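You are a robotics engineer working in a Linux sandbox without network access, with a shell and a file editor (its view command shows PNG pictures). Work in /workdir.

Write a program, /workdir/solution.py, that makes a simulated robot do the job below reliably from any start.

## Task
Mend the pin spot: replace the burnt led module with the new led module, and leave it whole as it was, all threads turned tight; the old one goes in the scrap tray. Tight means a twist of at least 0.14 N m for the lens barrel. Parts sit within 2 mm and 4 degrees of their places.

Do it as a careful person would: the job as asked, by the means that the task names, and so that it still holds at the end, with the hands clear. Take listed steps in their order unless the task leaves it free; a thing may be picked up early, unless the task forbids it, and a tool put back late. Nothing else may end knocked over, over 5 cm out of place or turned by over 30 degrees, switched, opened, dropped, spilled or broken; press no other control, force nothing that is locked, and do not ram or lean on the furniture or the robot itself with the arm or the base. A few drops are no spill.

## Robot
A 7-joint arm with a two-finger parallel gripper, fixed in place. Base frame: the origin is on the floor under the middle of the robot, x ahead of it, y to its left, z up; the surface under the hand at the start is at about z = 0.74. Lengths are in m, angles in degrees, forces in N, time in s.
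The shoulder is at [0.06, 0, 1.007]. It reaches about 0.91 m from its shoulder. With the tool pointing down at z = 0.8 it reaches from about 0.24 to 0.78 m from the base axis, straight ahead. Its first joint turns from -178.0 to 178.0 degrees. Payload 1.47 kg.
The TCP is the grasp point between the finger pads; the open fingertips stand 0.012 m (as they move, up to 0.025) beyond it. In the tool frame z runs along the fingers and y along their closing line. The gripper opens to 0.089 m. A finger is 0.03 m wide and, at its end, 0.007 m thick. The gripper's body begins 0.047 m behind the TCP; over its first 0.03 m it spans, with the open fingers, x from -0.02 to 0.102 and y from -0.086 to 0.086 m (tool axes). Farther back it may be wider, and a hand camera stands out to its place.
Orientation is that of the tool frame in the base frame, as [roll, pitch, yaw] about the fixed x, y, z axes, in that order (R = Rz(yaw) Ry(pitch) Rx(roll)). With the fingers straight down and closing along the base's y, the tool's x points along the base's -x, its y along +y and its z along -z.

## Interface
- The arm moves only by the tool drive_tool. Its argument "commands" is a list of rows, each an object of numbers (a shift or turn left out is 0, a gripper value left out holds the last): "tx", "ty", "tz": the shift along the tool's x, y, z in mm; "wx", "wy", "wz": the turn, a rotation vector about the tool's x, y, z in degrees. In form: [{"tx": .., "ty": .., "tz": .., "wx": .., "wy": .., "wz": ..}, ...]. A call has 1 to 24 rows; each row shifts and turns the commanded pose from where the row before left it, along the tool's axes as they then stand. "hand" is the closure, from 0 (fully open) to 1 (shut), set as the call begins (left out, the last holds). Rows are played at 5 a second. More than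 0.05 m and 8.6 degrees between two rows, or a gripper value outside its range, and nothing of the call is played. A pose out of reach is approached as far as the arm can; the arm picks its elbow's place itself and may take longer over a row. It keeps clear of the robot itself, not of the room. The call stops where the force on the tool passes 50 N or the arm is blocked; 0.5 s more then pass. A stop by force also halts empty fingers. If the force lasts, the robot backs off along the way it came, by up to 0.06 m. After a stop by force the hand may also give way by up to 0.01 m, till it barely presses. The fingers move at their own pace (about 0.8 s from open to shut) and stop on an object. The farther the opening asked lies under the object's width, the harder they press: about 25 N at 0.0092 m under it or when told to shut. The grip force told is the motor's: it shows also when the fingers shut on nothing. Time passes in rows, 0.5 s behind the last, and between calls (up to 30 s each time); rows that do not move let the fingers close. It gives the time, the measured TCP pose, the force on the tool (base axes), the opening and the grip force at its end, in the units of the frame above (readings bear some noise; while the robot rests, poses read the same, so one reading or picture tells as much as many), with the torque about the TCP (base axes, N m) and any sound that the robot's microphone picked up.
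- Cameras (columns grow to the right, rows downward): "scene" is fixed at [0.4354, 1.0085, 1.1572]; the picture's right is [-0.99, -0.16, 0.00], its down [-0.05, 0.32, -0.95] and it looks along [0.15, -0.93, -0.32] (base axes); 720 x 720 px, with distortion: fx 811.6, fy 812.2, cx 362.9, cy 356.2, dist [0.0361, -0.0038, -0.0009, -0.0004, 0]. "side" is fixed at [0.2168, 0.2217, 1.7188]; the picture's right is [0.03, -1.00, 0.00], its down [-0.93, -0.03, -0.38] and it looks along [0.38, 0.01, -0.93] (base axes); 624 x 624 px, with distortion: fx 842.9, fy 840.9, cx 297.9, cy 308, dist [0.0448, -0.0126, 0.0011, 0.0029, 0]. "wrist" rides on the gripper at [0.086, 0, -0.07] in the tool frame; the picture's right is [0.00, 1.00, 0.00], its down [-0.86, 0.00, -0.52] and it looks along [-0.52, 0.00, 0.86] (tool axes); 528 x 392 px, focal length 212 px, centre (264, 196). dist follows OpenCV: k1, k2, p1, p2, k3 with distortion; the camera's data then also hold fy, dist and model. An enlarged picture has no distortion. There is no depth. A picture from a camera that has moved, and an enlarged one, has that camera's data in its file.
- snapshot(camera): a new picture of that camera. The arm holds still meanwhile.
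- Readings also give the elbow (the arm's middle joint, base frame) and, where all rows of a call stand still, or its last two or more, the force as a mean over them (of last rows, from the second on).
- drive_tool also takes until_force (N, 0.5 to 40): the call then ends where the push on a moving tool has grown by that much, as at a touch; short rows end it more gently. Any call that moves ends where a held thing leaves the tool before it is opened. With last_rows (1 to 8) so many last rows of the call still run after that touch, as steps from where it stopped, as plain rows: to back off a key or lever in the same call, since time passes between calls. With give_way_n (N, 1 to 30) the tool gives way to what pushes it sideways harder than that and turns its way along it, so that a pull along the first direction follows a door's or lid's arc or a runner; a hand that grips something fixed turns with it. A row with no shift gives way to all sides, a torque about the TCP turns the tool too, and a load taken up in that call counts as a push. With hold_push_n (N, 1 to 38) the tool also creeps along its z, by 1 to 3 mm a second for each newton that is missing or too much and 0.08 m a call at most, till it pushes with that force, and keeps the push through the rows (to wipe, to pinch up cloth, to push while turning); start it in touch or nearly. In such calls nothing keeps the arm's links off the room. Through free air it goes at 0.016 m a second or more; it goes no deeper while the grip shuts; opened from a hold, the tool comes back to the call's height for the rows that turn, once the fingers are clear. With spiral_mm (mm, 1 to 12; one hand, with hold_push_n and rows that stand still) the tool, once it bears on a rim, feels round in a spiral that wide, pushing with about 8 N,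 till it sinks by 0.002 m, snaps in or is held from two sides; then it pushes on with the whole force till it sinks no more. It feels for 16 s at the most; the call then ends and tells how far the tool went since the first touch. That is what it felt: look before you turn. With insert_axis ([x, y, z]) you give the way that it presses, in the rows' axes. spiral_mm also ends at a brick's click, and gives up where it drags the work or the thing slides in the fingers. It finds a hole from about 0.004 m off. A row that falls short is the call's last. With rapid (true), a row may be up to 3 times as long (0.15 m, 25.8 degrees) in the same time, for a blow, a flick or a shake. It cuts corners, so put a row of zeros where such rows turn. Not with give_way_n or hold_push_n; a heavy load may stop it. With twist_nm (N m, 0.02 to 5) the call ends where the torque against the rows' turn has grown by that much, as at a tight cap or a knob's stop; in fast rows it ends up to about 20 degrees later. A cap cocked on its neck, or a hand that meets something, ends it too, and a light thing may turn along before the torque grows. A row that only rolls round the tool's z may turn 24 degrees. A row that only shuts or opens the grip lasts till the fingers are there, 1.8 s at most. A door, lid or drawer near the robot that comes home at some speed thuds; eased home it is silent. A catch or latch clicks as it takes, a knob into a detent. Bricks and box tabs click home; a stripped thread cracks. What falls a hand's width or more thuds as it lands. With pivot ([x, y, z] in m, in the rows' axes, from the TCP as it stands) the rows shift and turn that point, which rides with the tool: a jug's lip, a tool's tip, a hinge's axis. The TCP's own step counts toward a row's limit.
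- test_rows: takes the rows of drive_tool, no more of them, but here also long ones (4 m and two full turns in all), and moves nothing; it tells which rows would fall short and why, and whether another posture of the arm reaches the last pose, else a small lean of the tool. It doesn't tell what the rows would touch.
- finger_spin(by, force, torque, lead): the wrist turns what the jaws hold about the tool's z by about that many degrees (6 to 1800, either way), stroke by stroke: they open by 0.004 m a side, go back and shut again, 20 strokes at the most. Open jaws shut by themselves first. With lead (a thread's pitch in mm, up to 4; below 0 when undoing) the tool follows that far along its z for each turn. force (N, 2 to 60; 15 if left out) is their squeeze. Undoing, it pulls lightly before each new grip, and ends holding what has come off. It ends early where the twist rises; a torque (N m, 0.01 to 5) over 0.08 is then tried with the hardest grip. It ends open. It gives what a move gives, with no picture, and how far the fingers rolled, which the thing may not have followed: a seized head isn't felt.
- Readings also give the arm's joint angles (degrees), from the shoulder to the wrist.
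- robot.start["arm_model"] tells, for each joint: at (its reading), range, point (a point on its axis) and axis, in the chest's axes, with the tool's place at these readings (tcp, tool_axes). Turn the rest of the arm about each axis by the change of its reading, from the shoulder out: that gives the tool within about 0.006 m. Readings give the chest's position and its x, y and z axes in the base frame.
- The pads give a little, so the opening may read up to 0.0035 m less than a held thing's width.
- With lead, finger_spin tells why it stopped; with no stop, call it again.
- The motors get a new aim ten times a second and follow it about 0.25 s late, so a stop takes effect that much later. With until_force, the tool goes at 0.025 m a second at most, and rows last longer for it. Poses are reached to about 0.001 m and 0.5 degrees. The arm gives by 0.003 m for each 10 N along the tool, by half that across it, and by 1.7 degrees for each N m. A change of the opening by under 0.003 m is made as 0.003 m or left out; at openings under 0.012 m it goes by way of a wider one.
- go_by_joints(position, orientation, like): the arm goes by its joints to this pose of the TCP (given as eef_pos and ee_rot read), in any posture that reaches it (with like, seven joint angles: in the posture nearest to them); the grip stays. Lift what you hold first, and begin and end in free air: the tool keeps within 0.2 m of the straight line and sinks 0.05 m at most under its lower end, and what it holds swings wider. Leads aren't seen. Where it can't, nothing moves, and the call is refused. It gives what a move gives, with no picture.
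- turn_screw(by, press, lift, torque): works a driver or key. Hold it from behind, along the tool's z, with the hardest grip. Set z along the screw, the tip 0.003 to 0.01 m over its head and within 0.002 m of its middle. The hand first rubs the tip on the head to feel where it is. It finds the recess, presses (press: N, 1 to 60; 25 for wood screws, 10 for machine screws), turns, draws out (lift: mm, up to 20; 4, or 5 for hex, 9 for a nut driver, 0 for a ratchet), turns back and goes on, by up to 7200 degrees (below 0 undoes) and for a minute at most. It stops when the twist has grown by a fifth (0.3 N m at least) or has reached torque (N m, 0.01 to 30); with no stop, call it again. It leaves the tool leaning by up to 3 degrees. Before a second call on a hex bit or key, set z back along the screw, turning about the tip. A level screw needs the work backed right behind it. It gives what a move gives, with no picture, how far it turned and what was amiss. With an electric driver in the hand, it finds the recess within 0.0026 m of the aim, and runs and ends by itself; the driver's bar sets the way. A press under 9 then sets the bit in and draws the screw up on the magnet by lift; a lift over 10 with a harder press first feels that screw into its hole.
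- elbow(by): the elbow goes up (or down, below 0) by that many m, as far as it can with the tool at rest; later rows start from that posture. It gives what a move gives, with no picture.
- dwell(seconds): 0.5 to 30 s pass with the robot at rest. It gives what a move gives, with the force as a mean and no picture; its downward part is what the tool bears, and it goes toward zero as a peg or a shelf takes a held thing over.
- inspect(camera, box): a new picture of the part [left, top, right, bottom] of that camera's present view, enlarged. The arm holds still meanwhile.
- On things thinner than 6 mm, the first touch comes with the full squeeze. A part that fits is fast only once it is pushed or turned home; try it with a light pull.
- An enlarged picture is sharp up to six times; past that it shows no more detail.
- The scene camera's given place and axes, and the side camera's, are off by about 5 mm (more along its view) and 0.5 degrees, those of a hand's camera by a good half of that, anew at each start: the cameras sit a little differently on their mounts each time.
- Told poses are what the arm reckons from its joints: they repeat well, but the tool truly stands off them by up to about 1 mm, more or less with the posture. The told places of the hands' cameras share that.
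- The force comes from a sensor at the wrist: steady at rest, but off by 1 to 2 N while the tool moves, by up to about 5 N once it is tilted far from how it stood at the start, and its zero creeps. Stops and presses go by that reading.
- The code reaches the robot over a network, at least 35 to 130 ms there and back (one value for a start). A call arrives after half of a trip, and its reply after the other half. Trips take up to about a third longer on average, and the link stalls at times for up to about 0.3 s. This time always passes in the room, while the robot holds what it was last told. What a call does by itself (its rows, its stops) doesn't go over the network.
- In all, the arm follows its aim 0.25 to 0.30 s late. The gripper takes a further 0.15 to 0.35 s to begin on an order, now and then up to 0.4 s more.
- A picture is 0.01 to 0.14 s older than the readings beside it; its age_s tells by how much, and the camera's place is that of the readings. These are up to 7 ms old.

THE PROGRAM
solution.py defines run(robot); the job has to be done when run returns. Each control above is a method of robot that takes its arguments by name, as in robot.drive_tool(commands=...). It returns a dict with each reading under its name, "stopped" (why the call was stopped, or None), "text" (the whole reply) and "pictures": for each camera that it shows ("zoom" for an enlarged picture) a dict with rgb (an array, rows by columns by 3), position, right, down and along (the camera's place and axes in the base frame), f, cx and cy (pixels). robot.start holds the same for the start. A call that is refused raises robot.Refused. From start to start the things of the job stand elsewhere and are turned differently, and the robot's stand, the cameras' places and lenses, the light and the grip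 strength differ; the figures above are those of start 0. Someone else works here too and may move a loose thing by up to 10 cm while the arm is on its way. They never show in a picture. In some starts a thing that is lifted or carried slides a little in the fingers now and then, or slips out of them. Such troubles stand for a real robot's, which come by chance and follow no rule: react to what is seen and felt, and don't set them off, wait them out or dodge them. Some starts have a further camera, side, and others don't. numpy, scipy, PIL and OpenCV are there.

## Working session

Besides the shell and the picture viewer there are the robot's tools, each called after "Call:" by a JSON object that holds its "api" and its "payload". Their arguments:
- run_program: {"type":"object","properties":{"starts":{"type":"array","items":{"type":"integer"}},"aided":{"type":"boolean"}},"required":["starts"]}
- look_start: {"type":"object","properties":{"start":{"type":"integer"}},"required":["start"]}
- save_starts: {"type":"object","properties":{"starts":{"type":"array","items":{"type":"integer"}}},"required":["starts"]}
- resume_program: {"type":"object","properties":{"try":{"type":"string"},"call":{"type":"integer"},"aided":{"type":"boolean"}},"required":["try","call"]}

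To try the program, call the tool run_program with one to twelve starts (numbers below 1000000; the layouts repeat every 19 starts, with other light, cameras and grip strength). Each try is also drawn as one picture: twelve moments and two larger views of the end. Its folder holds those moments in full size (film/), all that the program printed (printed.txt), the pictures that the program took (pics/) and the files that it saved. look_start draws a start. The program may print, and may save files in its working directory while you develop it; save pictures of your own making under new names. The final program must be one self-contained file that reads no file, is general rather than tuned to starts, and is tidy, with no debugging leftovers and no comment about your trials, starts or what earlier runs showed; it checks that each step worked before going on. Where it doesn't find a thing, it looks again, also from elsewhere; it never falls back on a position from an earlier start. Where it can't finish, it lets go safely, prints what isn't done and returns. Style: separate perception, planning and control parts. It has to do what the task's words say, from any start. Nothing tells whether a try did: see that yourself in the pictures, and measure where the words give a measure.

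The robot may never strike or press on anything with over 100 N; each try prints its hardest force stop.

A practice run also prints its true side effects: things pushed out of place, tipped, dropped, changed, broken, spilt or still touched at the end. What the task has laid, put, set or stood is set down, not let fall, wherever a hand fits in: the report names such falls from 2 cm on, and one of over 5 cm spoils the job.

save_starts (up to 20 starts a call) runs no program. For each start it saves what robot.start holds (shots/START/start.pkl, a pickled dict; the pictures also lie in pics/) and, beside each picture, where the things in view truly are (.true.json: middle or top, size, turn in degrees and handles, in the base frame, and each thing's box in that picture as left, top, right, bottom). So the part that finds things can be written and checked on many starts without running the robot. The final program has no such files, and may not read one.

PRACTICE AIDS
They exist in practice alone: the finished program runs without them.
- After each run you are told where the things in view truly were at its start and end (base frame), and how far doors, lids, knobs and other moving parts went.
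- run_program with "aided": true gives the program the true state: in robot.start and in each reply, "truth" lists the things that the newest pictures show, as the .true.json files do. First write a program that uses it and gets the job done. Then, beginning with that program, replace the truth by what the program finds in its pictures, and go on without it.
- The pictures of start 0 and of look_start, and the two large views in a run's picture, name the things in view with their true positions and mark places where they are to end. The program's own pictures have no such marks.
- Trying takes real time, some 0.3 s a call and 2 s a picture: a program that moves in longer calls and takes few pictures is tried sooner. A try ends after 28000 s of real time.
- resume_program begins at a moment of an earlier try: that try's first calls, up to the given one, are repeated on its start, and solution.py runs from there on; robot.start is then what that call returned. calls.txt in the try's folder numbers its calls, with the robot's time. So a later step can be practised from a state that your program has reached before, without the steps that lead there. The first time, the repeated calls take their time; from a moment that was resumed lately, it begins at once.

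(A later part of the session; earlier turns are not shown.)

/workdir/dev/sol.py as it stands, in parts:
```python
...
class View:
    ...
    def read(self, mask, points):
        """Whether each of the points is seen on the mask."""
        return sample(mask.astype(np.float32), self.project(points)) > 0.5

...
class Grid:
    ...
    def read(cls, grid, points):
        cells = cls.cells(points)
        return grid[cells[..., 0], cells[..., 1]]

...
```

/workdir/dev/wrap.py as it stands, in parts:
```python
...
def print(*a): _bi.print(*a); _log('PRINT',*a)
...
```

Call:
{"api": "run_program", "payload": {"starts": [200,201,202,203,204,205,206,207,208,209,210,211]}}

```text
start 200: the program ran to its end; ended at 470 s after 300 calls; force stops 0; side effects: none; picture: runs/043_start200/film.png
truly, at the start (base frame, m): new led module middle [0.444, -0.008, 0.747], turned -1.0 degrees; reflector cup middle [0.59, 0.15, 0.817], turned -90.0 degrees; mounted lens middle [0.59, 0.15, 0.834], turned -90.0 degrees; lens barrel middle [0.59, 0.15, 0.819], turned -90.0 degrees; burnt led module middle [0.59, 0.15, 0.801], turned -90.0 degrees; scrap top [0.579, -0.035, 0.744], turned -18.0 degrees; scrap tray middle [0.579, -0.035, 0.752], turned -18.0 degrees
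truly, at the end (base frame, m): new led module middle [0.59, 0.151, 0.801], turned -4.0 degrees; reflector cup middle [0.59, 0.151, 0.817], turned -89.0 degrees; mounted lens middle [0.59, 0.151, 0.834], turned -90.0 degrees; lens barrel middle [0.59, 0.15, 0.819], turned 32.0 degrees; burnt led module middle [0.58, -0.039, 0.751], turned -130.0 degrees; scrap top [0.579, -0.035, 0.744], turned -18.0 degrees; scrap tray middle [0.579, -0.035, 0.752], turned -18.0 degrees; pin spot body middle [0.59, 0.15, 0.769], turned -90.0 degrees
The pin spot is mended and the burnt led module is in the scrap tray.

start 201: the program ran to its end; ended at 472 s after 296 calls; force stops 0; side effects: none; picture: runs/043_start201/film.png
truly, at the start (base frame, m): new led module middle [0.636, 0.046, 0.747], turned -162.0 degrees; reflector cup middle [0.59, 0.2, 0.817], turned -90.0 degrees; mounted lens middle [0.59, 0.2, 0.834], turned -90.0 degrees; lens barrel middle [0.59, 0.2, 0.819], turned -90.0 degrees; burnt led module middle [0.59, 0.2, 0.801], turned -90.0 degrees; scrap top [0.61, -0.09, 0.744], turned -102.0 degrees; pin spot body middle [0.59, 0.2, 0.769], turned -90.0 degrees
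truly, at the end (base frame, m): new led module middle [0.59, 0.201, 0.801], turned -166.0 degrees; reflector cup middle [0.59, 0.201, 0.817], turned -100.0 degrees; mounted lens middle [0.59, 0.201, 0.834], turned -89.0 degrees; lens barrel middle [0.59, 0.2, 0.819], turned -95.0 degrees; burnt led module middle [0.61, -0.095, 0.751], turned -80.0 degrees; scrap top [0.61, -0.09, 0.744], turned -102.0 degrees; scrap tray middle [0.61, -0.09, 0.752], turned -102.0 degrees; pin spot body middle [0.59, 0.2, 0.769], turned -90.0 degrees
The pin spot is mended and the burnt led module is in the scrap tray.

start 202: the program ran to its end; ended at 536 s after 318 calls; force stops 0; side effects: none; picture: runs/043_start202/film.png
truly, at the start (base frame, m): new led module middle [0.75, -0.061, 0.747], turned 1.0 degrees; reflector cup middle [0.69, 0.1, 0.817], turned -90.0 degrees; mounted lens middle [0.69, 0.1, 0.834], turned -90.0 degrees; lens barrel middle [0.69, 0.1, 0.819], turned -90.0 degrees; burnt led module middle [0.69, 0.1, 0.801], turned -90.0 degrees; scrap top [0.605, -0.035, 0.744], turned -8.0 degrees
truly, at the end (base frame, m): new led module middle [0.69, 0.1, 0.801], turned 5.0 degrees; reflector cup middle [0.69, 0.1, 0.817], turned -89.0 degrees; mounted lens middle [0.691, 0.101, 0.834], turned -80.0 degrees; lens barrel middle [0.69, 0.1, 0.819], turned -92.0 degrees; burnt led module middle [0.601, -0.039, 0.751], turned -123.0 degrees; scrap top [0.605, -0.035, 0.744], turned -8.0 degrees; scrap tray middle [0.605, -0.035, 0.752], turned -8.0 degrees; pin spot body middle [0.69, 0.1, 0.769], turned -90.0 degrees
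Trying again: the fingers did not close on the lens barrel.
The pin spot is mended and the burnt led module is in the scrap tray.

start 203: the program ran to its end; ended at 485 s after 301 calls; force stops 0; side effects: none; picture: runs/043_start203/film.png
truly, at the start (base frame, m): new led module middle [0.704, -0.023, 0.747], turned -83.0 degrees; reflector cup middle [0.64, 0.1, 0.817], turned -90.0 degrees; mounted lens middle [0.64, 0.1, 0.834], turned -90.0 degrees; lens barrel middle [0.64, 0.1, 0.819], turned -90.0 degrees; burnt led module middle [0.64, 0.1, 0.801], turned -90.0 degrees; scrap top [0.542, -0.097, 0.744], turned 90.0 degrees; scrap tray middle [0.542, -0.097, 0.752], turned 90.0 degrees; pin spot body middle [0.64, 0.1, 0.769], turned -90.0 degrees
truly, at the end (base frame, m): new led module middle [0.641, 0.1, 0.801], turned -78.0 degrees; reflector cup middle [0.641, 0.101, 0.817], turned -89.0 degrees; mounted lens middle [0.641, 0.101, 0.834], turned -75.0 degrees; lens barrel middle [0.64, 0.1, 0.819], turned 44.0 degrees; burnt led module middle [0.54, -0.104, 0.751], turned -82.0 degrees; scrap top [0.542, -0.097, 0.744], turned 90.0 degrees; scrap tray middle [0.542, -0.097, 0.752], turned 90.0 degrees; pin spot body middle [0.64, 0.1, 0.769], turned -90.0 degrees
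The pin spot is mended and the burnt led module is in the scrap tray.

start 204: the program ran to its end; ended at 514 s after 312 calls; force stops 0; side effects: none; picture: runs/043_start204/film.png
truly, at the start (base frame, m): new led module middle [0.443, -0.032, 0.747], turned 29.0 degrees; reflector cup middle [0.59, 0.1, 0.817], turned -90.0 degrees; mounted lens middle [0.59, 0.1, 0.834], turned -90.0 degrees; lens barrel middle [0.59, 0.1, 0.819], turned -90.0 degrees; burnt led module middle [0.59, 0.1, 0.801], turned -90.0 degrees; scrap top [0.616, -0.062, 0.744], turned 156.0 degrees; scrap tray middle [0.616, -0.062, 0.752], turned 156.0 degrees
truly, at the end (base frame, m): new led module middle [0.59, 0.101, 0.801], turned 24.0 degrees; reflector cup middle [0.591, 0.101, 0.817], turned -100.0 degrees; mounted lens middle [0.591, 0.101, 0.834], turned -90.0 degrees; lens barrel middle [0.59, 0.1, 0.819], turned -80.0 degrees; burnt led module middle [0.616, -0.063, 0.751], turned -137.0 degrees; scrap top [0.616, -0.062, 0.744], turned 156.0 degrees; pin spot body middle [0.59, 0.1, 0.769], turned -90.0 degrees; scrap tray middle [0.616, -0.062, 0.752], turned 156.0 degrees
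Trying again: the fingers met something on their way to the lens barrel.
The pin spot is mended and the burnt led module is in the scrap tray.

start 205: the program ran to its end; ended at 509 s after 314 calls; force stops 0; side effects: none; picture: runs/043_start205/film.png
truly, at the start (base frame, m): new led module middle [0.433, -0.003, 0.747], turned -19.0 degrees; reflector cup middle [0.59, 0.15, 0.817], turned -90.0 degrees; mounted lens middle [0.59, 0.15, 0.834], turned -90.0 degrees; lens barrel middle [0.59, 0.15, 0.819], turned -90.0 degrees; burnt led module middle [0.59, 0.15, 0.801], turned -90.0 degrees; scrap top [0.612, -0.109, 0.744], turned -117.0 degrees; pin spot body middle [0.59, 0.15, 0.769], turned -90.0 degrees
truly, at the end (base frame, m): new led module middle [0.59, 0.15, 0.801], turned -23.0 degrees; reflector cup middle [0.59, 0.15, 0.817], turned -90.0 degrees; mounted lens middle [0.59, 0.151, 0.834], turned -90.0 degrees; lens barrel middle [0.59, 0.15, 0.819], turned 21.0 degrees; burnt led module middle [0.61, -0.115, 0.751], turned -88.0 degrees; scrap top [0.612, -0.109, 0.744], turned -117.0 degrees; pin spot body middle [0.59, 0.15, 0.769], turned -90.0 degrees; scrap tray middle [0.612, -0.109, 0.752], turned -117.0 degrees
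Trying again: the fingers did not close on the lens barrel.
The pin spot is mended and the burnt led module is in the scrap tray.

start 206: the program ran to its end; ended at 508 s after 318 calls; force stops 0; side effects: none; picture: runs/043_start206/film.png
truly, at the start (base frame, m): new led module middle [0.669, 0.111, 0.747], turned -100.0 degrees; reflector cup middle [0.59, 0.25, 0.817], turned -90.0 degrees; mounted lens middle [0.59, 0.25, 0.834], turned -90.0 degrees; lens barrel middle [0.59, 0.25, 0.819], turned -90.0 degrees; burnt led module middle [0.59, 0.25, 0.801], turned -90.0 degrees; scrap top [0.528, 0.117, 0.744], turned 1.0 degrees
truly, at the end (base frame, m): new led module middle [0.589, 0.25, 0.801], turned -95.0 degrees; reflector cup middle [0.589, 0.25, 0.817], turned -90.0 degrees; mounted lens middle [0.59, 0.25, 0.834], turned -89.0 degrees; lens barrel middle [0.59, 0.25, 0.819], turned 20.0 degrees; burnt led module middle [0.499, 0.116, 0.751], turned -111.0 degrees; scrap top [0.528, 0.117, 0.744], turned 1.0 degrees; scrap tray middle [0.528, 0.117, 0.752], turned 1.0 degrees
The pin spot is mended and the burnt led module is in the scrap tray.

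start 207: the program ran to its end; ended at 483 s after 309 calls; force stops 0; side effects: none; picture: runs/043_start207/film.png
truly, at the start (base frame, m): new led module middle [0.534, 0.147, 0.747], turned 143.0 degrees; reflector cup middle [0.64, 0.25, 0.817], turned -90.0 degrees; mounted lens middle [0.64, 0.25, 0.834], turned -90.0 degrees; lens barrel middle [0.64, 0.25, 0.819], turned -90.0 degrees; burnt led module middle [0.64, 0.25, 0.801], turned -90.0 degrees; scrap top [0.659, 0.056, 0.744], turned 153.0 degrees; pin spot body middle [0.64, 0.25, 0.769], turned -90.0 degrees; scrap tray middle [0.659, 0.056, 0.752], turned 153.0 degrees
truly, at the end (base frame, m): new led module middle [0.64, 0.251, 0.801], turned 139.0 degrees; reflector cup middle [0.64, 0.251, 0.817], turned -90.0 degrees; mounted lens middle [0.64, 0.251, 0.834], turned -90.0 degrees; lens barrel middle [0.64, 0.25, 0.819], turned -91.0 degrees; burnt led module middle [0.66, 0.056, 0.751], turned -138.0 degrees; scrap top [0.659, 0.056, 0.744], turned 153.0 degrees; scrap tray middle [0.659, 0.056, 0.752], turned 153.0 degrees
The pin spot is mended and the burnt led module is in the scrap tray.

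start 208: the program ran to its end; ended at 496 s after 302 calls; force stops 0; side effects: none; picture: runs/043_start208/film.png
truly, at the start (base frame, m): new led module middle [0.695, 0.184, 0.747], turned -40.0 degrees; reflector cup middle [0.64, 0.3, 0.817], turned -90.0 degrees; mounted lens middle [0.64, 0.3, 0.834], turned -90.0 degrees; lens barrel middle [0.64, 0.3, 0.819], turned -90.0 degrees; burnt led module middle [0.64, 0.3, 0.801], turned -90.0 degrees; scrap top [0.686, 0.032, 0.744], turned -108.0 degrees
truly, at the end (base frame, m): new led module middle [0.64, 0.3, 0.801], turned -39.0 degrees; reflector cup middle [0.64, 0.3, 0.817], turned -89.0 degrees; mounted lens middle [0.64, 0.299, 0.834], turned -89.0 degrees; lens barrel middle [0.64, 0.3, 0.819], turned 34.0 degrees; burnt led module middle [0.689, 0.031, 0.751], turned -85.0 degrees; scrap top [0.686, 0.032, 0.744], turned -108.0 degrees; scrap tray middle [0.686, 0.032, 0.752], turned -108.0 degrees
The pin spot is mended and the burnt led module is in the scrap tray.

start 209: the program ran to its end; ended at 485 s after 305 calls; force stops 0; side effects: none; picture: runs/043_start209/film.png
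truly, at the start (base frame, m): new led module middle [0.529, 0.096, 0.747], turned -49.0 degrees; reflector cup middle [0.59, 0.3, 0.817], turned -90.0 degrees; mounted lens middle [0.59, 0.3, 0.834], turned -90.0 degrees; lens barrel middle [0.59, 0.3, 0.819], turned -90.0 degrees; burnt led module middle [0.59, 0.3, 0.801], turned -90.0 degrees; scrap top [0.658, 0.006, 0.744], turned -106.0 degrees; pin spot body middle [0.59, 0.3, 0.769], turned -90.0 degrees
truly, at the end (base frame, m): new led module middle [0.59, 0.3, 0.801], turned -41.0 degrees; reflector cup middle [0.59, 0.3, 0.817], turned -90.0 degrees; mounted lens middle [0.589, 0.3, 0.834], turned -91.0 degrees; lens barrel middle [0.59, 0.3, 0.819], turned 25.0 degrees; burnt led module middle [0.659, 0.001, 0.751], turned -90.0 degrees; scrap top [0.658, 0.006, 0.744], turned -106.0 degrees; scrap tray middle [0.658, 0.006, 0.752], turned -106.0 degrees
The pin spot is mended and the burnt led module is in the scrap tray.

start 210: the program ran to its end; ended at 489 s after 307 calls; force stops 0; side effects: none; picture: runs/043_start210/film.png
truly, at the start (base frame, m): new led module middle [0.583, -0.032, 0.747], turned 159.0 degrees; reflector cup middle [0.64, 0.15, 0.817], turned -90.0 degrees; mounted lens middle [0.64, 0.15, 0.834], turned -90.0 degrees; lens barrel middle [0.64, 0.15, 0.819], turned -90.0 degrees; burnt led module middle [0.64, 0.15, 0.801], turned -90.0 degrees; scrap top [0.709, -0.035, 0.744], turned -96.0 degrees; pin spot body middle [0.64, 0.15, 0.769], turned -90.0 degrees; scrap tray middle [0.709, -0.035, 0.752], turned -96.0 degrees
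truly, at the end (base frame, m): new led module middle [0.64, 0.151, 0.801], turned 157.0 degrees; reflector cup middle [0.64, 0.151, 0.817], turned -90.0 degrees; mounted lens middle [0.64, 0.151, 0.834], turned -90.0 degrees; lens barrel middle [0.64, 0.15, 0.819], turned 37.0 degrees; burnt led module middle [0.71, -0.04, 0.751], turned -78.0 degrees; scrap top [0.709, -0.035, 0.744], turned -96.0 degrees; pin spot body middle [0.64, 0.15, 0.769], turned -90.0 degrees; scrap tray middle [0.709, -0.035, 0.752], turned -96.0 degrees
The pin spot is mended and the burnt led module is in the scrap tray.

start 211: the program ran to its end; ended at 515 s after 314 calls; force stops 0; side effects: none; picture: runs/043_start211/film.png
truly, at the start (base frame, m): new led module middle [0.508, -0.077, 0.747], turned 150.0 degrees; reflector cup middle [0.64, 0.15, 0.817], turned -90.0 degrees; mounted lens middle [0.64, 0.15, 0.834], turned -90.0 degrees; lens barrel middle [0.64, 0.15, 0.819], turned -90.0 degrees; burnt led module middle [0.64, 0.15, 0.801], turned -90.0 degrees; scrap top [0.639, -0.045, 0.744], turned -93.0 degrees; scrap tray middle [0.639, -0.045, 0.752], turned -93.0 degrees
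truly, at the end (base frame, m): new led module middle [0.64, 0.15, 0.801], turned 150.0 degrees; reflector cup middle [0.64, 0.151, 0.817], turned -92.0 degrees; mounted lens middle [0.64, 0.151, 0.834], turned -89.0 degrees; lens barrel middle [0.64, 0.15, 0.819], turned -87.0 degrees; burnt led module middle [0.639, -0.05, 0.751], turned -69.0 degrees; scrap top [0.639, -0.045, 0.744], turned -93.0 degrees; scrap tray middle [0.639, -0.045, 0.752], turned -93.0 degrees; pin spot body middle [0.64, 0.15, 0.769], turned -90.0 degrees
The pin spot is mended and the burnt led module is in the scrap tray.
```

```bash
cd /workdir; ls runs/043_start204 runs/043_start204/film | head -30; python - <<'E'
import cv2,glob,numpy as np,os
# last close-up of the lamp and last close-up of the tray of each try
cells=[]
for s in range(200,212):
    z=sorted(glob.glob(f'runs/043_start{s}/pics/*zoom*.png'))
    big=sorted(glob.glob(f'runs/043_start{s}/pics/*.png'))
    pair=[cv2.resize(cv2.imread(p),(210,156)) for p in (z[-3],z[-1])]
    cv2.putText(pair[0],str(s),(3,14),0,0.5,(0,255,255),1); cells.append(np.hstack(pair))
cv2.imwrite('/tmp/ends.png',np.vstack([np.hstack(cells[i:i+3]) for i in range(0,12,3)]))
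E
```

```text
runs/043_start204:
calls.txt
film
film.png
pics
printed.txt
solution.py

runs/043_start204/film:
00_0s.png
01_25s.png
02_57s.png
03_83s.png
04_109s.png
05_141s.png
06_178s.png
07_223s.png
08_275s.png
09_344s.png
10_426s.png
11_514s.png
```

View /tmp/ends.png

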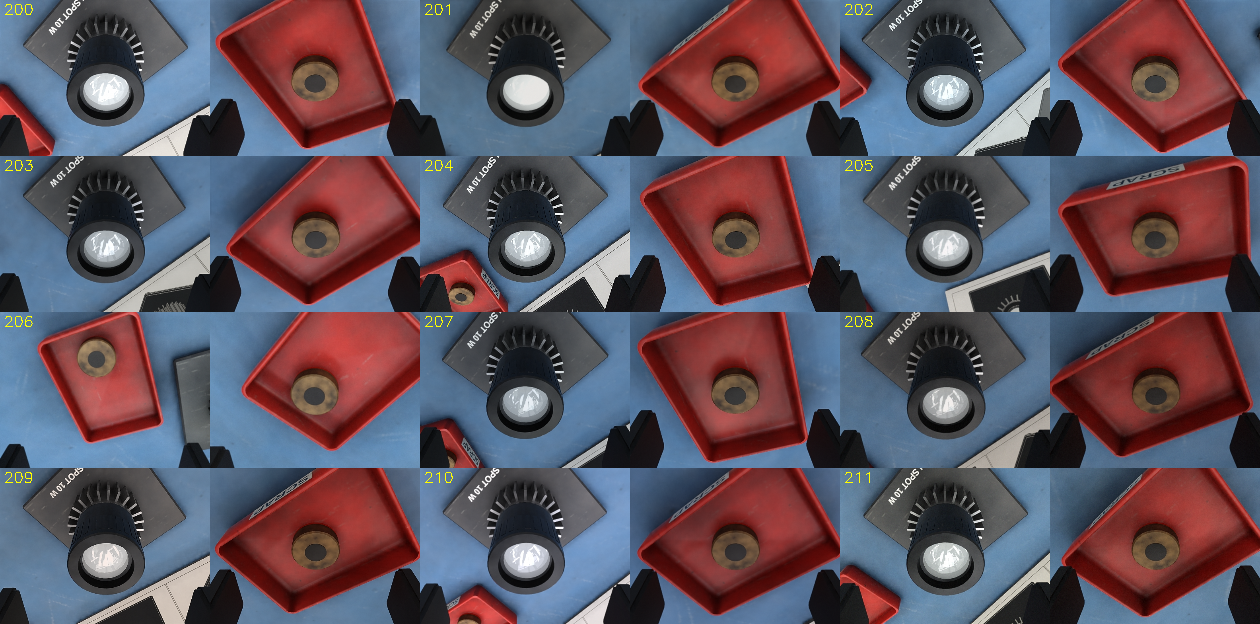

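```bash
cd /workdir; python - <<'E'
import cv2,glob,numpy as np,os
rows=[]
for s in (202,204,205):
    w=[p for p in sorted(glob.glob(f'runs/043_start{s}/pics/*wrist*.png'))]
    w=w[-12::2] if len(w)%2==0 else w[-12::2]
    row=[]
    for p in w[-6:]:
        im=cv2.resize(cv2.imread(p)[40:330,60:470],(213,150)); cv2.putText(im,f'{s} '+os.path.basename(p)[:3],(3,14),0,0.45,(0,255,255),1); row.append(im)
    rows.append(np.hstack(row))
z=sorted(glob.glob('runs/043_start206/pics/*zoom*.png'))[-6:]
rows.append(np.hstack([cv2.resize(cv2.imread(p),(213,150)) for p in z]))
cv2.imwrite('/tmp/ov.png',np.vstack(rows))
E
```

```text
(no output)
```

View /tmp/ov.png

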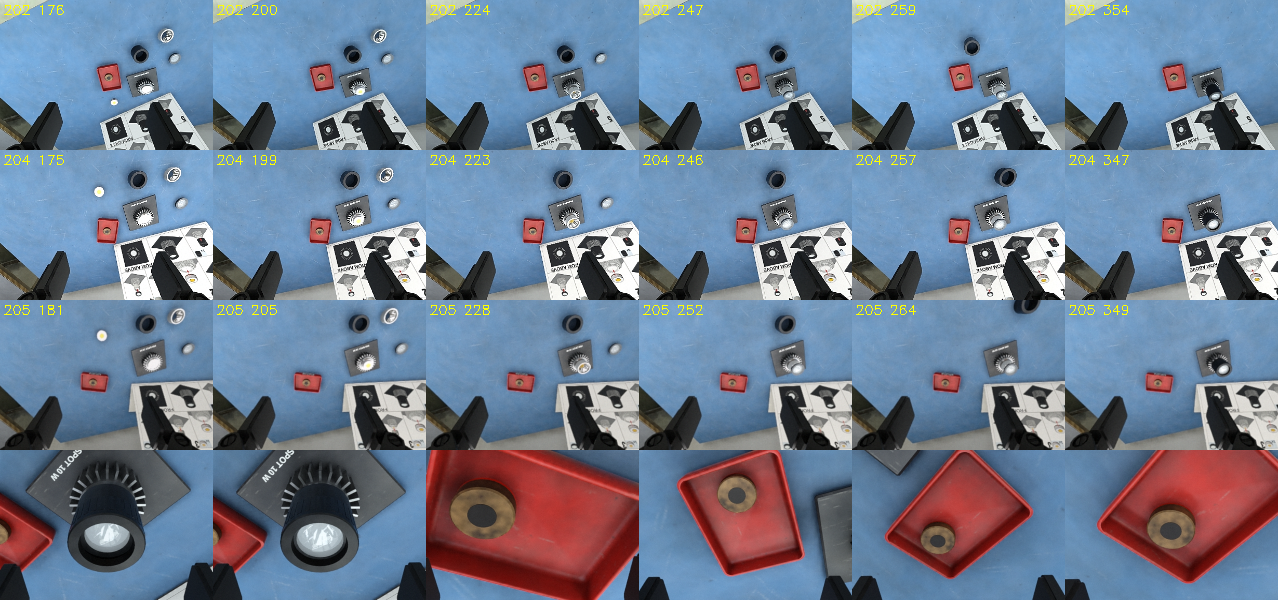

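```bash
cd /workdir; ls; cmp solution.py dev/sol.py && echo same; wc -l solution.py; grep -n -i -E "truth|open\(|pickle|imwrite|np\.save|np\.load" solution.py | head; python -c "import ast;ast.parse(open('solution.py').read());print('ok')"
```

```text
dev
pics
runs
shots
solution.py
start0
v
same
1621 solution.py
ok
```

Call:
{"api": "run_program", "payload": {"starts": [212,213,214,215,216,217,218,219,220,221,222,223], "aided": false}}

```text
start 212: the program ran to its end; ended at 483 s after 300 calls; force stops 0; side effects: none; picture: runs/044_start212/film.png
truly, at the start (base frame, m): new led module middle [0.459, 0.063, 0.747], turned 155.0 degrees; reflector cup middle [0.64, 0.2, 0.817], turned -90.0 degrees; mounted lens middle [0.64, 0.2, 0.834], turned -90.0 degrees; lens barrel middle [0.64, 0.2, 0.819], turned -90.0 degrees; burnt led module middle [0.64, 0.2, 0.801], turned -90.0 degrees; scrap top [0.632, -0.043, 0.744], turned -171.0 degrees; pin spot body middle [0.64, 0.2, 0.769], turned -90.0 degrees
truly, at the end (base frame, m): new led module middle [0.64, 0.201, 0.801], turned 155.0 degrees; reflector cup middle [0.64, 0.201, 0.817], turned -89.0 degrees; mounted lens middle [0.64, 0.201, 0.834], turned -80.0 degrees; lens barrel middle [0.64, 0.2, 0.819], turned -89.0 degrees; burnt led module middle [0.629, -0.048, 0.751], turned -104.0 degrees; scrap top [0.632, -0.043, 0.744], turned -171.0 degrees; scrap tray middle [0.632, -0.043, 0.752], turned -171.0 degrees; pin spot body middle [0.64, 0.2, 0.769], turned -90.0 degrees
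The pin spot is mended and the burnt led module is in the scrap tray.

start 213: the program ran to its end; ended at 490 s after 294 calls; force stops 0; side effects: none; picture: runs/044_start213/film.png
truly, at the start (base frame, m): new led module middle [0.653, -0.012, 0.747], turned -17.0 degrees; reflector cup middle [0.69, 0.25, 0.817], turned -90.0 degrees; mounted lens middle [0.69, 0.25, 0.834], turned -90.0 degrees; lens barrel middle [0.69, 0.25, 0.819], turned -90.0 degrees; burnt led module middle [0.69, 0.25, 0.801], turned -90.0 degrees; scrap top [0.729, 0.094, 0.744], turned 25.0 degrees; scrap tray middle [0.729, 0.094, 0.752], turned 25.0 degrees
truly, at the end (base frame, m): new led module middle [0.69, 0.25, 0.801], turned -25.0 degrees; reflector cup middle [0.69, 0.25, 0.817], turned -92.0 degrees; mounted lens middle [0.69, 0.25, 0.834], turned -90.0 degrees; lens barrel middle [0.69, 0.25, 0.819], turned -99.0 degrees; burnt led module middle [0.729, 0.094, 0.751], turned -84.0 degrees; scrap top [0.729, 0.094, 0.744], turned 25.0 degrees
The pin spot is mended and the burnt led module is in the scrap tray.

start 214: the program ran to its end; ended at 508 s after 304 calls; force stops 0; side effects: none; picture: runs/044_start214/film.png
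truly, at the start (base frame, m): new led module middle [0.574, 0.075, 0.747], turned -130.0 degrees; reflector cup middle [0.69, 0.25, 0.817], turned -90.0 degrees; mounted lens middle [0.69, 0.25, 0.834], turned -90.0 degrees; lens barrel middle [0.69, 0.25, 0.819], turned -90.0 degrees; scrap top [0.701, 0.091, 0.744], turned -73.0 degrees
truly, at the end (base frame, m): new led module middle [0.69, 0.251, 0.801], turned -140.0 degrees; reflector cup middle [0.689, 0.25, 0.817], turned -100.0 degrees; mounted lens middle [0.689, 0.25, 0.834], turned -84.0 degrees; lens barrel middle [0.69, 0.25, 0.819], turned -103.0 degrees; burnt led module middle [0.704, 0.09, 0.751], turned -54.0 degrees; scrap top [0.701, 0.091, 0.744], turned -73.0 degrees
The pin spot is mended and the burnt led module is in the scrap tray.

start 215: the program ran to its end; ended at 504 s after 305 calls; force stops 0; side effects: none; picture: runs/044_start215/film.png
truly, at the start (base frame, m): new led module middle [0.533, 0.09, 0.747], turned -78.0 degrees; reflector cup middle [0.64, 0.25, 0.817], turned -90.0 degrees; mounted lens middle [0.64, 0.25, 0.834], turned -90.0 degrees; lens barrel middle [0.64, 0.25, 0.819], turned -90.0 degrees; burnt led module middle [0.64, 0.25, 0.801], turned -90.0 degrees; scrap top [0.632, -0.018, 0.744], turned -92.0 degrees; pin spot body middle [0.64, 0.25, 0.769], turned -90.0 degrees; scrap tray middle [0.632, -0.018, 0.752], turned -92.0 degrees
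truly, at the end (base frame, m): new led module middle [0.64, 0.251, 0.801], turned -76.0 degrees; reflector cup middle [0.64, 0.251, 0.817], turned -83.0 degrees; mounted lens middle [0.64, 0.251, 0.834], turned -89.0 degrees; lens barrel middle [0.64, 0.25, 0.819], turned 27.0 degrees; burnt led module middle [0.63, -0.019, 0.751], turned -75.0 degrees; scrap top [0.632, -0.018, 0.744], turned -92.0 degrees; scrap tray middle [0.632, -0.018, 0.752], turned -92.0 degrees
The pin spot is mended and the burnt led module is in the scrap tray.

start 216: the program ran to its end; ended at 503 s after 317 calls; force stops 0; side effects: none; picture: runs/044_start216/film.png
truly, at the start (base frame, m): new led module middle [0.603, 0.174, 0.747], turned 126.0 degrees; reflector cup middle [0.59, 0.3, 0.817], turned -90.0 degrees; mounted lens middle [0.59, 0.3, 0.834], turned -90.0 degrees; lens barrel middle [0.59, 0.3, 0.819], turned -90.0 degrees; burnt led module middle [0.59, 0.3, 0.801], turned -90.0 degrees; scrap top [0.496, 0.003, 0.744], turned -178.0 degrees; pin spot body middle [0.59, 0.3, 0.769], turned -90.0 degrees
truly, at the end (base frame, m): new led module middle [0.59, 0.301, 0.801], turned 128.0 degrees; reflector cup middle [0.59, 0.301, 0.817], turned -90.0 degrees; mounted lens middle [0.59, 0.301, 0.834], turned -90.0 degrees; lens barrel middle [0.59, 0.3, 0.819], turned 34.0 degrees; burnt led module middle [0.495, 0.001, 0.751], turned -110.0 degrees; scrap top [0.496, 0.003, 0.744], turned -178.0 degrees; scrap tray middle [0.496, 0.003, 0.752], turned -178.0 degrees
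The pin spot is mended and the burnt led module is in the scrap tray.

start 217: the program ran to its end; ended at 504 s after 305 calls; force stops 0; side effects: none; picture: runs/044_start217/film.png
truly, at the start (base frame, m): new led module middle [0.511, 0.068, 0.747], turned -105.0 degrees; reflector cup middle [0.59, 0.2, 0.817], turned -90.0 degrees; mounted lens middle [0.59, 0.2, 0.834], turned -90.0 degrees; lens barrel middle [0.59, 0.2, 0.819], turned -90.0 degrees; burnt led module middle [0.59, 0.2, 0.801], turned -90.0 degrees; scrap top [0.647, -0.039, 0.744], turned 71.0 degrees; scrap tray middle [0.647, -0.039, 0.752], turned 71.0 degrees
truly, at the end (base frame, m): new led module middle [0.59, 0.2, 0.801], turned -113.0 degrees; reflector cup middle [0.591, 0.2, 0.817], turned -100.0 degrees; mounted lens middle [0.59, 0.201, 0.834], turned -84.0 degrees; lens barrel middle [0.59, 0.2, 0.819], turned 20.0 degrees; burnt led module middle [0.649, -0.039, 0.751], turned -84.0 degrees; scrap top [0.647, -0.039, 0.744], turned 71.0 degrees; scrap tray middle [0.647, -0.039, 0.752], turned 71.0 degrees; pin spot body middle [0.59, 0.2, 0.769], turned -90.0 degrees
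The pin spot is mended and the burnt led module is in the scrap tray.

start 218: the program ran to its end; ended at 583 s after 363 calls; force stops 0; side effects: none; picture: runs/044_start218/film.png
truly, at the start (base frame, m): new led module middle [0.434, 0.062, 0.747], turned -34.0 degrees; reflector cup middle [0.59, 0.25, 0.817], turned -90.0 degrees; mounted lens middle [0.59, 0.25, 0.834], turned -90.0 degrees; lens barrel middle [0.59, 0.25, 0.819], turned -90.0 degrees; burnt led module middle [0.59, 0.25, 0.801], turned -90.0 degrees; scrap top [0.612, -0.014, 0.744], turned -102.0 degrees
truly, at the end (base frame, m): new led module middle [0.59, 0.251, 0.801], turned -36.0 degrees; reflector cup middle [0.59, 0.25, 0.817], turned -89.0 degrees; mounted lens middle [0.59, 0.25, 0.834], turned -88.0 degrees; lens barrel middle [0.59, 0.251, 0.819], turned 120.0 degrees; burnt led module middle [0.61, -0.019, 0.751], turned -71.0 degrees; scrap top [0.612, -0.014, 0.744], turned -102.0 degrees; scrap tray middle [0.612, -0.014, 0.752], turned -102.0 degrees
Trying again: the part slipped out of the fingers.
The pin spot is mended and the burnt led module is in the scrap tray.

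start 219: the program ran to its end; ended at 482 s after 299 calls; force stops 0; side effects: none; picture: runs/044_start219/film.png
truly, at the start (base frame, m): new led module middle [0.444, -0.008, 0.747], turned -1.0 degrees; reflector cup middle [0.59, 0.15, 0.817], turned -90.0 degrees; mounted lens middle [0.59, 0.15, 0.834], turned -90.0 degrees; lens barrel middle [0.59, 0.15, 0.819], turned -90.0 degrees; burnt led module middle [0.59, 0.15, 0.801], turned -90.0 degrees; scrap top [0.579, -0.035, 0.744], turned -18.0 degrees; pin spot body middle [0.59, 0.15, 0.769], turned -90.0 degrees
truly, at the end (base frame, m): new led module middle [0.589, 0.15, 0.801], turned -4.0 degrees; reflector cup middle [0.59, 0.15, 0.817], turned -89.0 degrees; mounted lens middle [0.59, 0.15, 0.834], turned -90.0 degrees; lens barrel middle [0.59, 0.15, 0.819], turned 31.0 degrees; burnt led module middle [0.58, -0.034, 0.751], turned -129.0 degrees; scrap top [0.579, -0.035, 0.744], turned -18.0 degrees; scrap tray middle [0.579, -0.035, 0.752], turned -18.0 degrees; pin spot body middle [0.59, 0.15, 0.769], turned -90.0 degrees
The pin spot is mended and the burnt led module is in the scrap tray.

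start 220: the program ran to its end; ended at 476 s after 300 calls; force stops 0; side effects: none; picture: runs/044_start220/film.png
truly, at the start (base frame, m): new led module middle [0.636, 0.045, 0.747], turned -162.0 degrees; reflector cup middle [0.59, 0.2, 0.817], turned -90.0 degrees; mounted lens middle [0.59, 0.2, 0.834], turned -90.0 degrees; lens barrel middle [0.59, 0.2, 0.819], turned -90.0 degrees; burnt led module middle [0.59, 0.2, 0.801], turned -90.0 degrees; scrap top [0.61, -0.09, 0.744], turned -102.0 degrees; scrap tray middle [0.61, -0.09, 0.752], turned -102.0 degrees
truly, at the end (base frame, m): new led module middle [0.59, 0.2, 0.801], turned -166.0 degrees; reflector cup middle [0.59, 0.2, 0.817], turned -100.0 degrees; mounted lens middle [0.59, 0.2, 0.834], turned -86.0 degrees; lens barrel middle [0.59, 0.2, 0.819], turned -88.0 degrees; burnt led module middle [0.609, -0.094, 0.751], turned -80.0 degrees; scrap top [0.61, -0.09, 0.744], turned -102.0 degrees; scrap tray middle [0.61, -0.09, 0.752], turned -102.0 degrees; pin spot body middle [0.59, 0.2, 0.769], turned -90.0 degrees
The pin spot is mended and the burnt led module is in the scrap tray.

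start 221: the program ran to its end; ended at 492 s after 294 calls; force stops 0; side effects: none; picture: runs/044_start221/film.png
truly, at the start (base frame, m): new led module middle [0.75, -0.061, 0.747], turned 1.0 degrees; reflector cup middle [0.69, 0.1, 0.817], turned -90.0 degrees; mounted lens middle [0.69, 0.1, 0.834], turned -90.0 degrees; lens barrel middle [0.69, 0.1, 0.819], turned -90.0 degrees; burnt led module middle [0.69, 0.1, 0.801], turned -90.0 degrees; scrap top [0.605, -0.035, 0.744], turned -8.0 degrees; scrap tray middle [0.605, -0.035, 0.752], turned -8.0 degrees; pin spot body middle [0.69, 0.1, 0.769], turned -90.0 degrees
truly, at the end (base frame, m): new led module middle [0.689, 0.1, 0.801], turned 5.0 degrees; reflector cup middle [0.689, 0.101, 0.817], turned -89.0 degrees; mounted lens middle [0.689, 0.1, 0.834], turned -80.0 degrees; lens barrel middle [0.69, 0.1, 0.819], turned -78.0 degrees; burnt led module middle [0.604, -0.038, 0.751], turned -104.0 degrees; scrap top [0.605, -0.035, 0.744], turned -8.0 degrees; scrap tray middle [0.605, -0.035, 0.752], turned -8.0 degrees; pin spot body middle [0.69, 0.1, 0.769], turned -90.0 degrees
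The pin spot is mended and the burnt led module is in the scrap tray.

start 222: the program ran to its end; ended at 473 s after 287 calls; force stops 0; side effects: none; picture: runs/044_start222/film.png
truly, at the start (base frame, m): new led module middle [0.704, -0.023, 0.747], turned -83.0 degrees; reflector cup middle [0.64, 0.1, 0.817], turned -90.0 degrees; mounted lens middle [0.64, 0.1, 0.834], turned -90.0 degrees; lens barrel middle [0.64, 0.1, 0.819], turned -90.0 degrees; burnt led module middle [0.64, 0.1, 0.801], turned -90.0 degrees; scrap top [0.542, -0.097, 0.744], turned 90.0 degrees; scrap tray middle [0.542, -0.097, 0.752], turned 90.0 degrees; pin spot body middle [0.64, 0.1, 0.769], turned -90.0 degrees
truly, at the end (base frame, m): new led module middle [0.64, 0.1, 0.801], turned -81.0 degrees; reflector cup middle [0.64, 0.1, 0.817], turned -90.0 degrees; mounted lens middle [0.64, 0.101, 0.834], turned -80.0 degrees; lens barrel middle [0.64, 0.1, 0.819], turned -76.0 degrees; burnt led module middle [0.544, -0.1, 0.751], turned -81.0 degrees; scrap top [0.542, -0.097, 0.744], turned 90.0 degrees; scrap tray middle [0.542, -0.097, 0.752], turned 90.0 degrees; pin spot body middle [0.64, 0.1, 0.769], turned -90.0 degrees
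The pin spot is mended and the burnt led module is in the scrap tray.

start 223: the program ran to its end; ended at 502 s after 299 calls; force stops 0; side effects: none; picture: runs/044_start223/film.png
truly, at the start (base frame, m): new led module middle [0.443, -0.032, 0.747], turned 29.0 degrees; reflector cup middle [0.59, 0.1, 0.817], turned -90.0 degrees; mounted lens middle [0.59, 0.1, 0.834], turned -90.0 degrees; lens barrel middle [0.59, 0.1, 0.819], turned -90.0 degrees; burnt led module middle [0.59, 0.1, 0.801], turned -90.0 degrees; scrap top [0.616, -0.062, 0.744], turned 156.0 degrees; pin spot body middle [0.59, 0.1, 0.769], turned -90.0 degrees; scrap tray middle [0.616, -0.062, 0.752], turned 156.0 degrees
truly, at the end (base frame, m): new led module middle [0.59, 0.101, 0.801], turned 24.0 degrees; reflector cup middle [0.59, 0.101, 0.817], turned -100.0 degrees; mounted lens middle [0.591, 0.101, 0.834], turned -90.0 degrees; lens barrel middle [0.59, 0.1, 0.819], turned -86.0 degrees; burnt led module middle [0.615, -0.062, 0.751], turned -137.0 degrees; scrap top [0.616, -0.062, 0.744], turned 156.0 degrees; pin spot body middle [0.59, 0.1, 0.769], turned -90.0 degrees; scrap tray middle [0.616, -0.062, 0.752], turned 156.0 degrees
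The pin spot is mended and the burnt led module is in the scrap tray.
```

View /workdir/runs/044_start218/film.png

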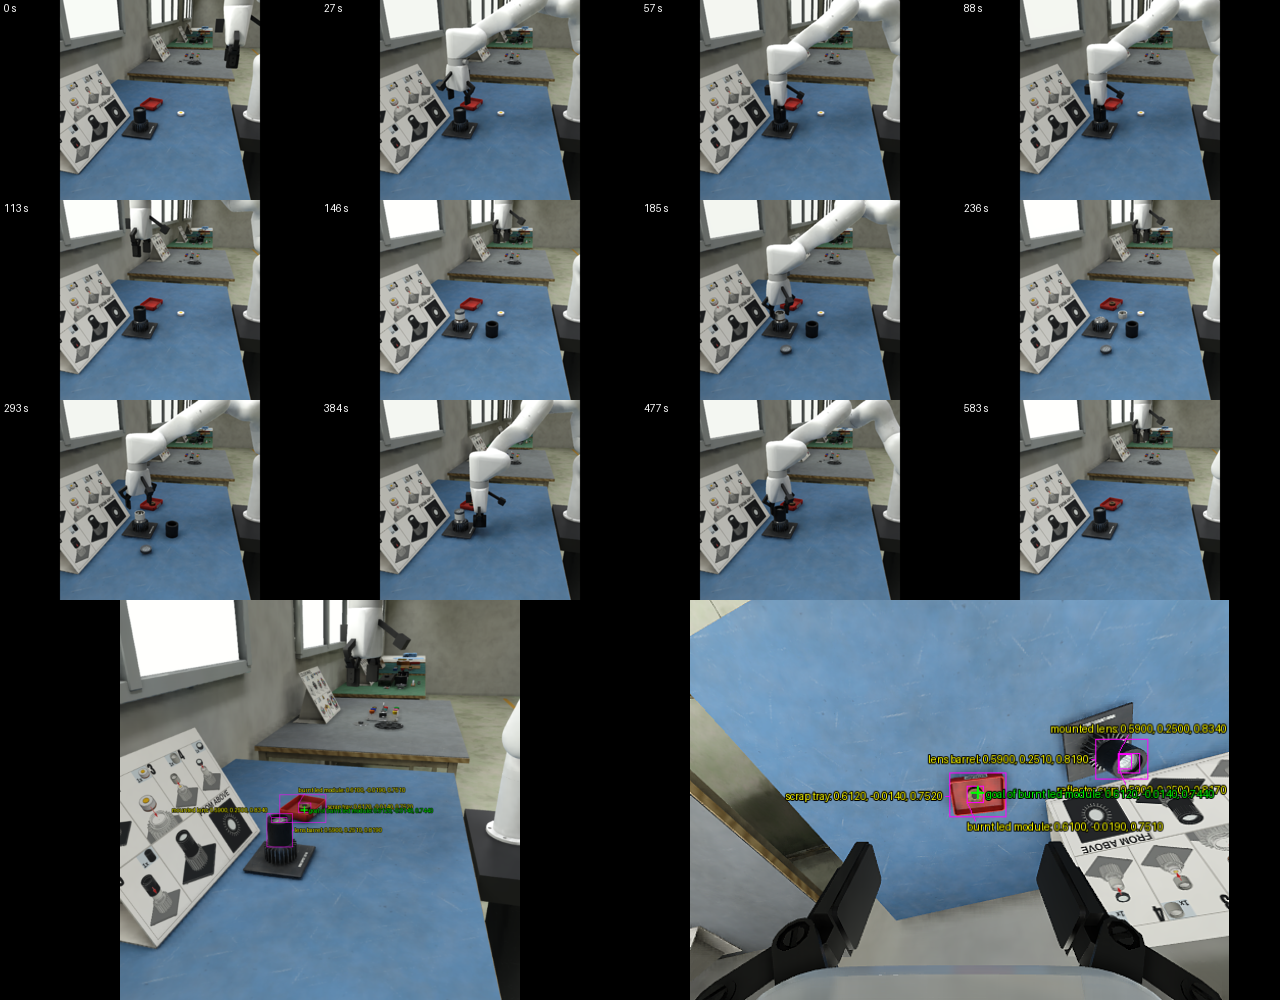

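```bash
cd /workdir; ls runs/044_start218 runs/044_start218/film; ls runs/044_start218/pics | grep png | tr '\n' ' '; echo; cat runs/044_start218/printed.txt; cut -c1-170 runs/044_start218/calls.txt | sed -n 1,140p
```

```text
runs/044_start218:
calls.txt
film
film.png
pics
printed.txt
solution.py

runs/044_start218/film:
00_0s.png
01_27s.png
02_57s.png
03_88s.png
04_113s.png
05_146s.png
06_185s.png
07_236s.png
08_293s.png
09_384s.png
10_477s.png
11_583s.png
000_scene.png 000_side.png 000_wrist.png 003_wrist.png 005_wrist.png 012_zoom.png 015_zoom.png 017_zoom.png 020_zoom.png 022_zoom.png 026_zoom.png 028_zoom.png 075_wrist.png 078_wrist.png 080_zoom.png 087_zoom.png 089_zoom.png 091_zoom.png 098_zoom.png 101_wrist.png 103_wrist.png 105_zoom.png 111_zoom.png 113_zoom.png 116_zoom.png 122_zoom.png 125_wrist.png 127_wrist.png 129_zoom.png 135_zoom.png 137_zoom.png 139_zoom.png 146_zoom.png 148_wrist.png 151_wrist.png 153_zoom.png 154_zoom.png 159_zoom.png 162_zoom.png 164_zoom.png 170_zoom.png 171_zoom.png 174_wrist.png 176_wrist.png 178_zoom.png 184_zoom.png 186_zoom.png 188_zoom.png 196_zoom.png 198_wrist.png 200_wrist.png 202_zoom.png 208_zoom.png 210_zoom.png 212_zoom.png 220_zoom.png 223_wrist.png 225_wrist.png 227_zoom.png 233_zoom.png 235_zoom.png 237_zoom.png 245_zoom.png 247_wrist.png 249_wrist.png 251_zoom.png 257_zoom.png 263_wrist.png 265_wrist.png 267_zoom.png 271_zoom.png 276_zoom.png 280_zoom.png 282_zoom.png 288_zoom.png 291_zoom.png 299_zoom.png 303_zoom.png 318_zoom.png 332_zoom.png 334_zoom.png 336_zoom.png 350_zoom.png 352_zoom.png 398_zoom.png 400_wrist.png 402_wrist.png 404_zoom.png 405_zoom.png 
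Trying again: the part slipped out of the fingers.
The pin spot is mended and the burnt led module is in the scrap tray.
1 1.7 s go_by_joints
2 2.7 s drive_tool
3 2.8 s snapshot
4 5.0 s drive_tool
5 5.0 s snapshot
6 9.1 s drive_tool
7 13.6 s drive_tool
8 14.5 s drive_tool
9 16.6 s drive_tool
10 16.6 s inspect
11 19.9 s drive_tool
12 19.9 s inspect
13 22.8 s drive_tool
14 22.9 s inspect
15 26.6 s drive_tool
16 26.6 s inspect
17 29.9 s drive_tool
18 29.9 s inspect
19 36.0 s drive_tool
20 37.8 s drive_tool
21 37.9 s inspect
22 40.7 s drive_tool
23 40.7 s inspect
24 44.9 s drive_tool
25 47.3 s drive_tool
26 48.7 s drive_tool
27 50.5 s drive_tool
28 53.6 s drive_tool
29 55.0 s drive_tool
30 56.8 s drive_tool
31 60.0 s drive_tool
32 61.2 s drive_tool
33 63.0 s drive_tool
34 66.2 s drive_tool
35 67.3 s drive_tool
36 69.1 s drive_tool
37 72.3 s drive_tool
38 73.5 s drive_tool
39 75.3 s drive_tool
40 78.5 s drive_tool
41 79.9 s drive_tool
42 81.6 s drive_tool
43 84.8 s drive_tool
44 86.0 s drive_tool
45 87.8 s drive_tool
46 91.4 s drive_tool
47 92.8 s drive_tool
48 94.6 s drive_tool
49 95.8 s drive_tool
50 96.5 s drive_tool
51 99.7 s drive_tool
52 101.1 s drive_tool
53 103.0 s drive_tool
54 104.2 s drive_tool
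55 105.0 s drive_tool
56 106.2 s drive_tool
57 107.5 s drive_tool
58 110.5 s drive_tool
59 110.6 s snapshot
60 113.4 s drive_tool
61 113.5 s snapshot
62 117.1 s drive_tool
63 117.2 s inspect
64 120.0 s drive_tool
65 122.4 s drive_tool
66 123.8 s drive_tool
67 128.0 s drive_tool
68 128.1 s inspect
69 131.3 s drive_tool
70 131.4 s inspect
71 133.1 s drive_tool
72 133.1 s inspect
73 134.6 s drive_tool
74 137.7 s drive_tool
75 138.9 s drive_tool
76 140.5 s drive_tool
77 143.1 s drive_tool
78 143.2 s inspect
79 145.9 s drive_tool
80 146.0 s snapshot
81 148.8 s drive_tool
82 148.8 s snapshot
83 152.4 s drive_tool
84 152.4 s inspect
85 154.0 s drive_tool
86 155.3 s drive_tool
87 156.7 s drive_tool
88 158.9 s drive_tool
89 159.0 s inspect
90 161.8 s drive_tool
91 161.8 s inspect
92 163.5 s drive_tool
93 163.5 s inspect
94 165.0 s drive_tool
95 168.2 s drive_tool
96 169.4 s drive_tool
97 170.5 s drive_tool
98 172.0 s drive_tool
99 172.0 s inspect
100 175.9 s drive_tool
101 176.0 s snapshot
102 178.6 s drive_tool
103 178.7 s snapshot
104 182.2 s drive_tool
105 182.2 s inspect
106 183.8 s drive_tool
107 185.4 s drive_tool
108 186.7 s drive_tool
109 188.9 s drive_tool
110 189.0 s inspect
111 192.1 s drive_tool
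112 192.1 s inspect
113 193.8 s drive_tool
114 193.8 s inspect
115 195.2 s drive_tool
116 198.2 s drive_tool
117 199.3 s drive_tool
118 200.5 s drive_tool
119 201.9 s drive_tool
120 202.0 s inspect
121 204.9 s drive_tool
122 205.0 s snapshot
123 207.6 s drive_tool
124 207.7 s snapshot
125 211.2 s drive_tool
126 211.2 s inspect
127 211.4 s inspect
128 212.8 s drive_tool
129 214.0 s drive_tool
130 215.4 s drive_tool
131 217.6 s drive_tool
132 217.7 s inspect
133 221.2 s drive_tool
134 221.3 s inspect
135 223.3 s drive_tool
136 223.4 s inspect
137 224.8 s drive_tool
138 227.9 s drive_tool
139 229.1 s drive_tool
140 230.2 s drive_tool
```

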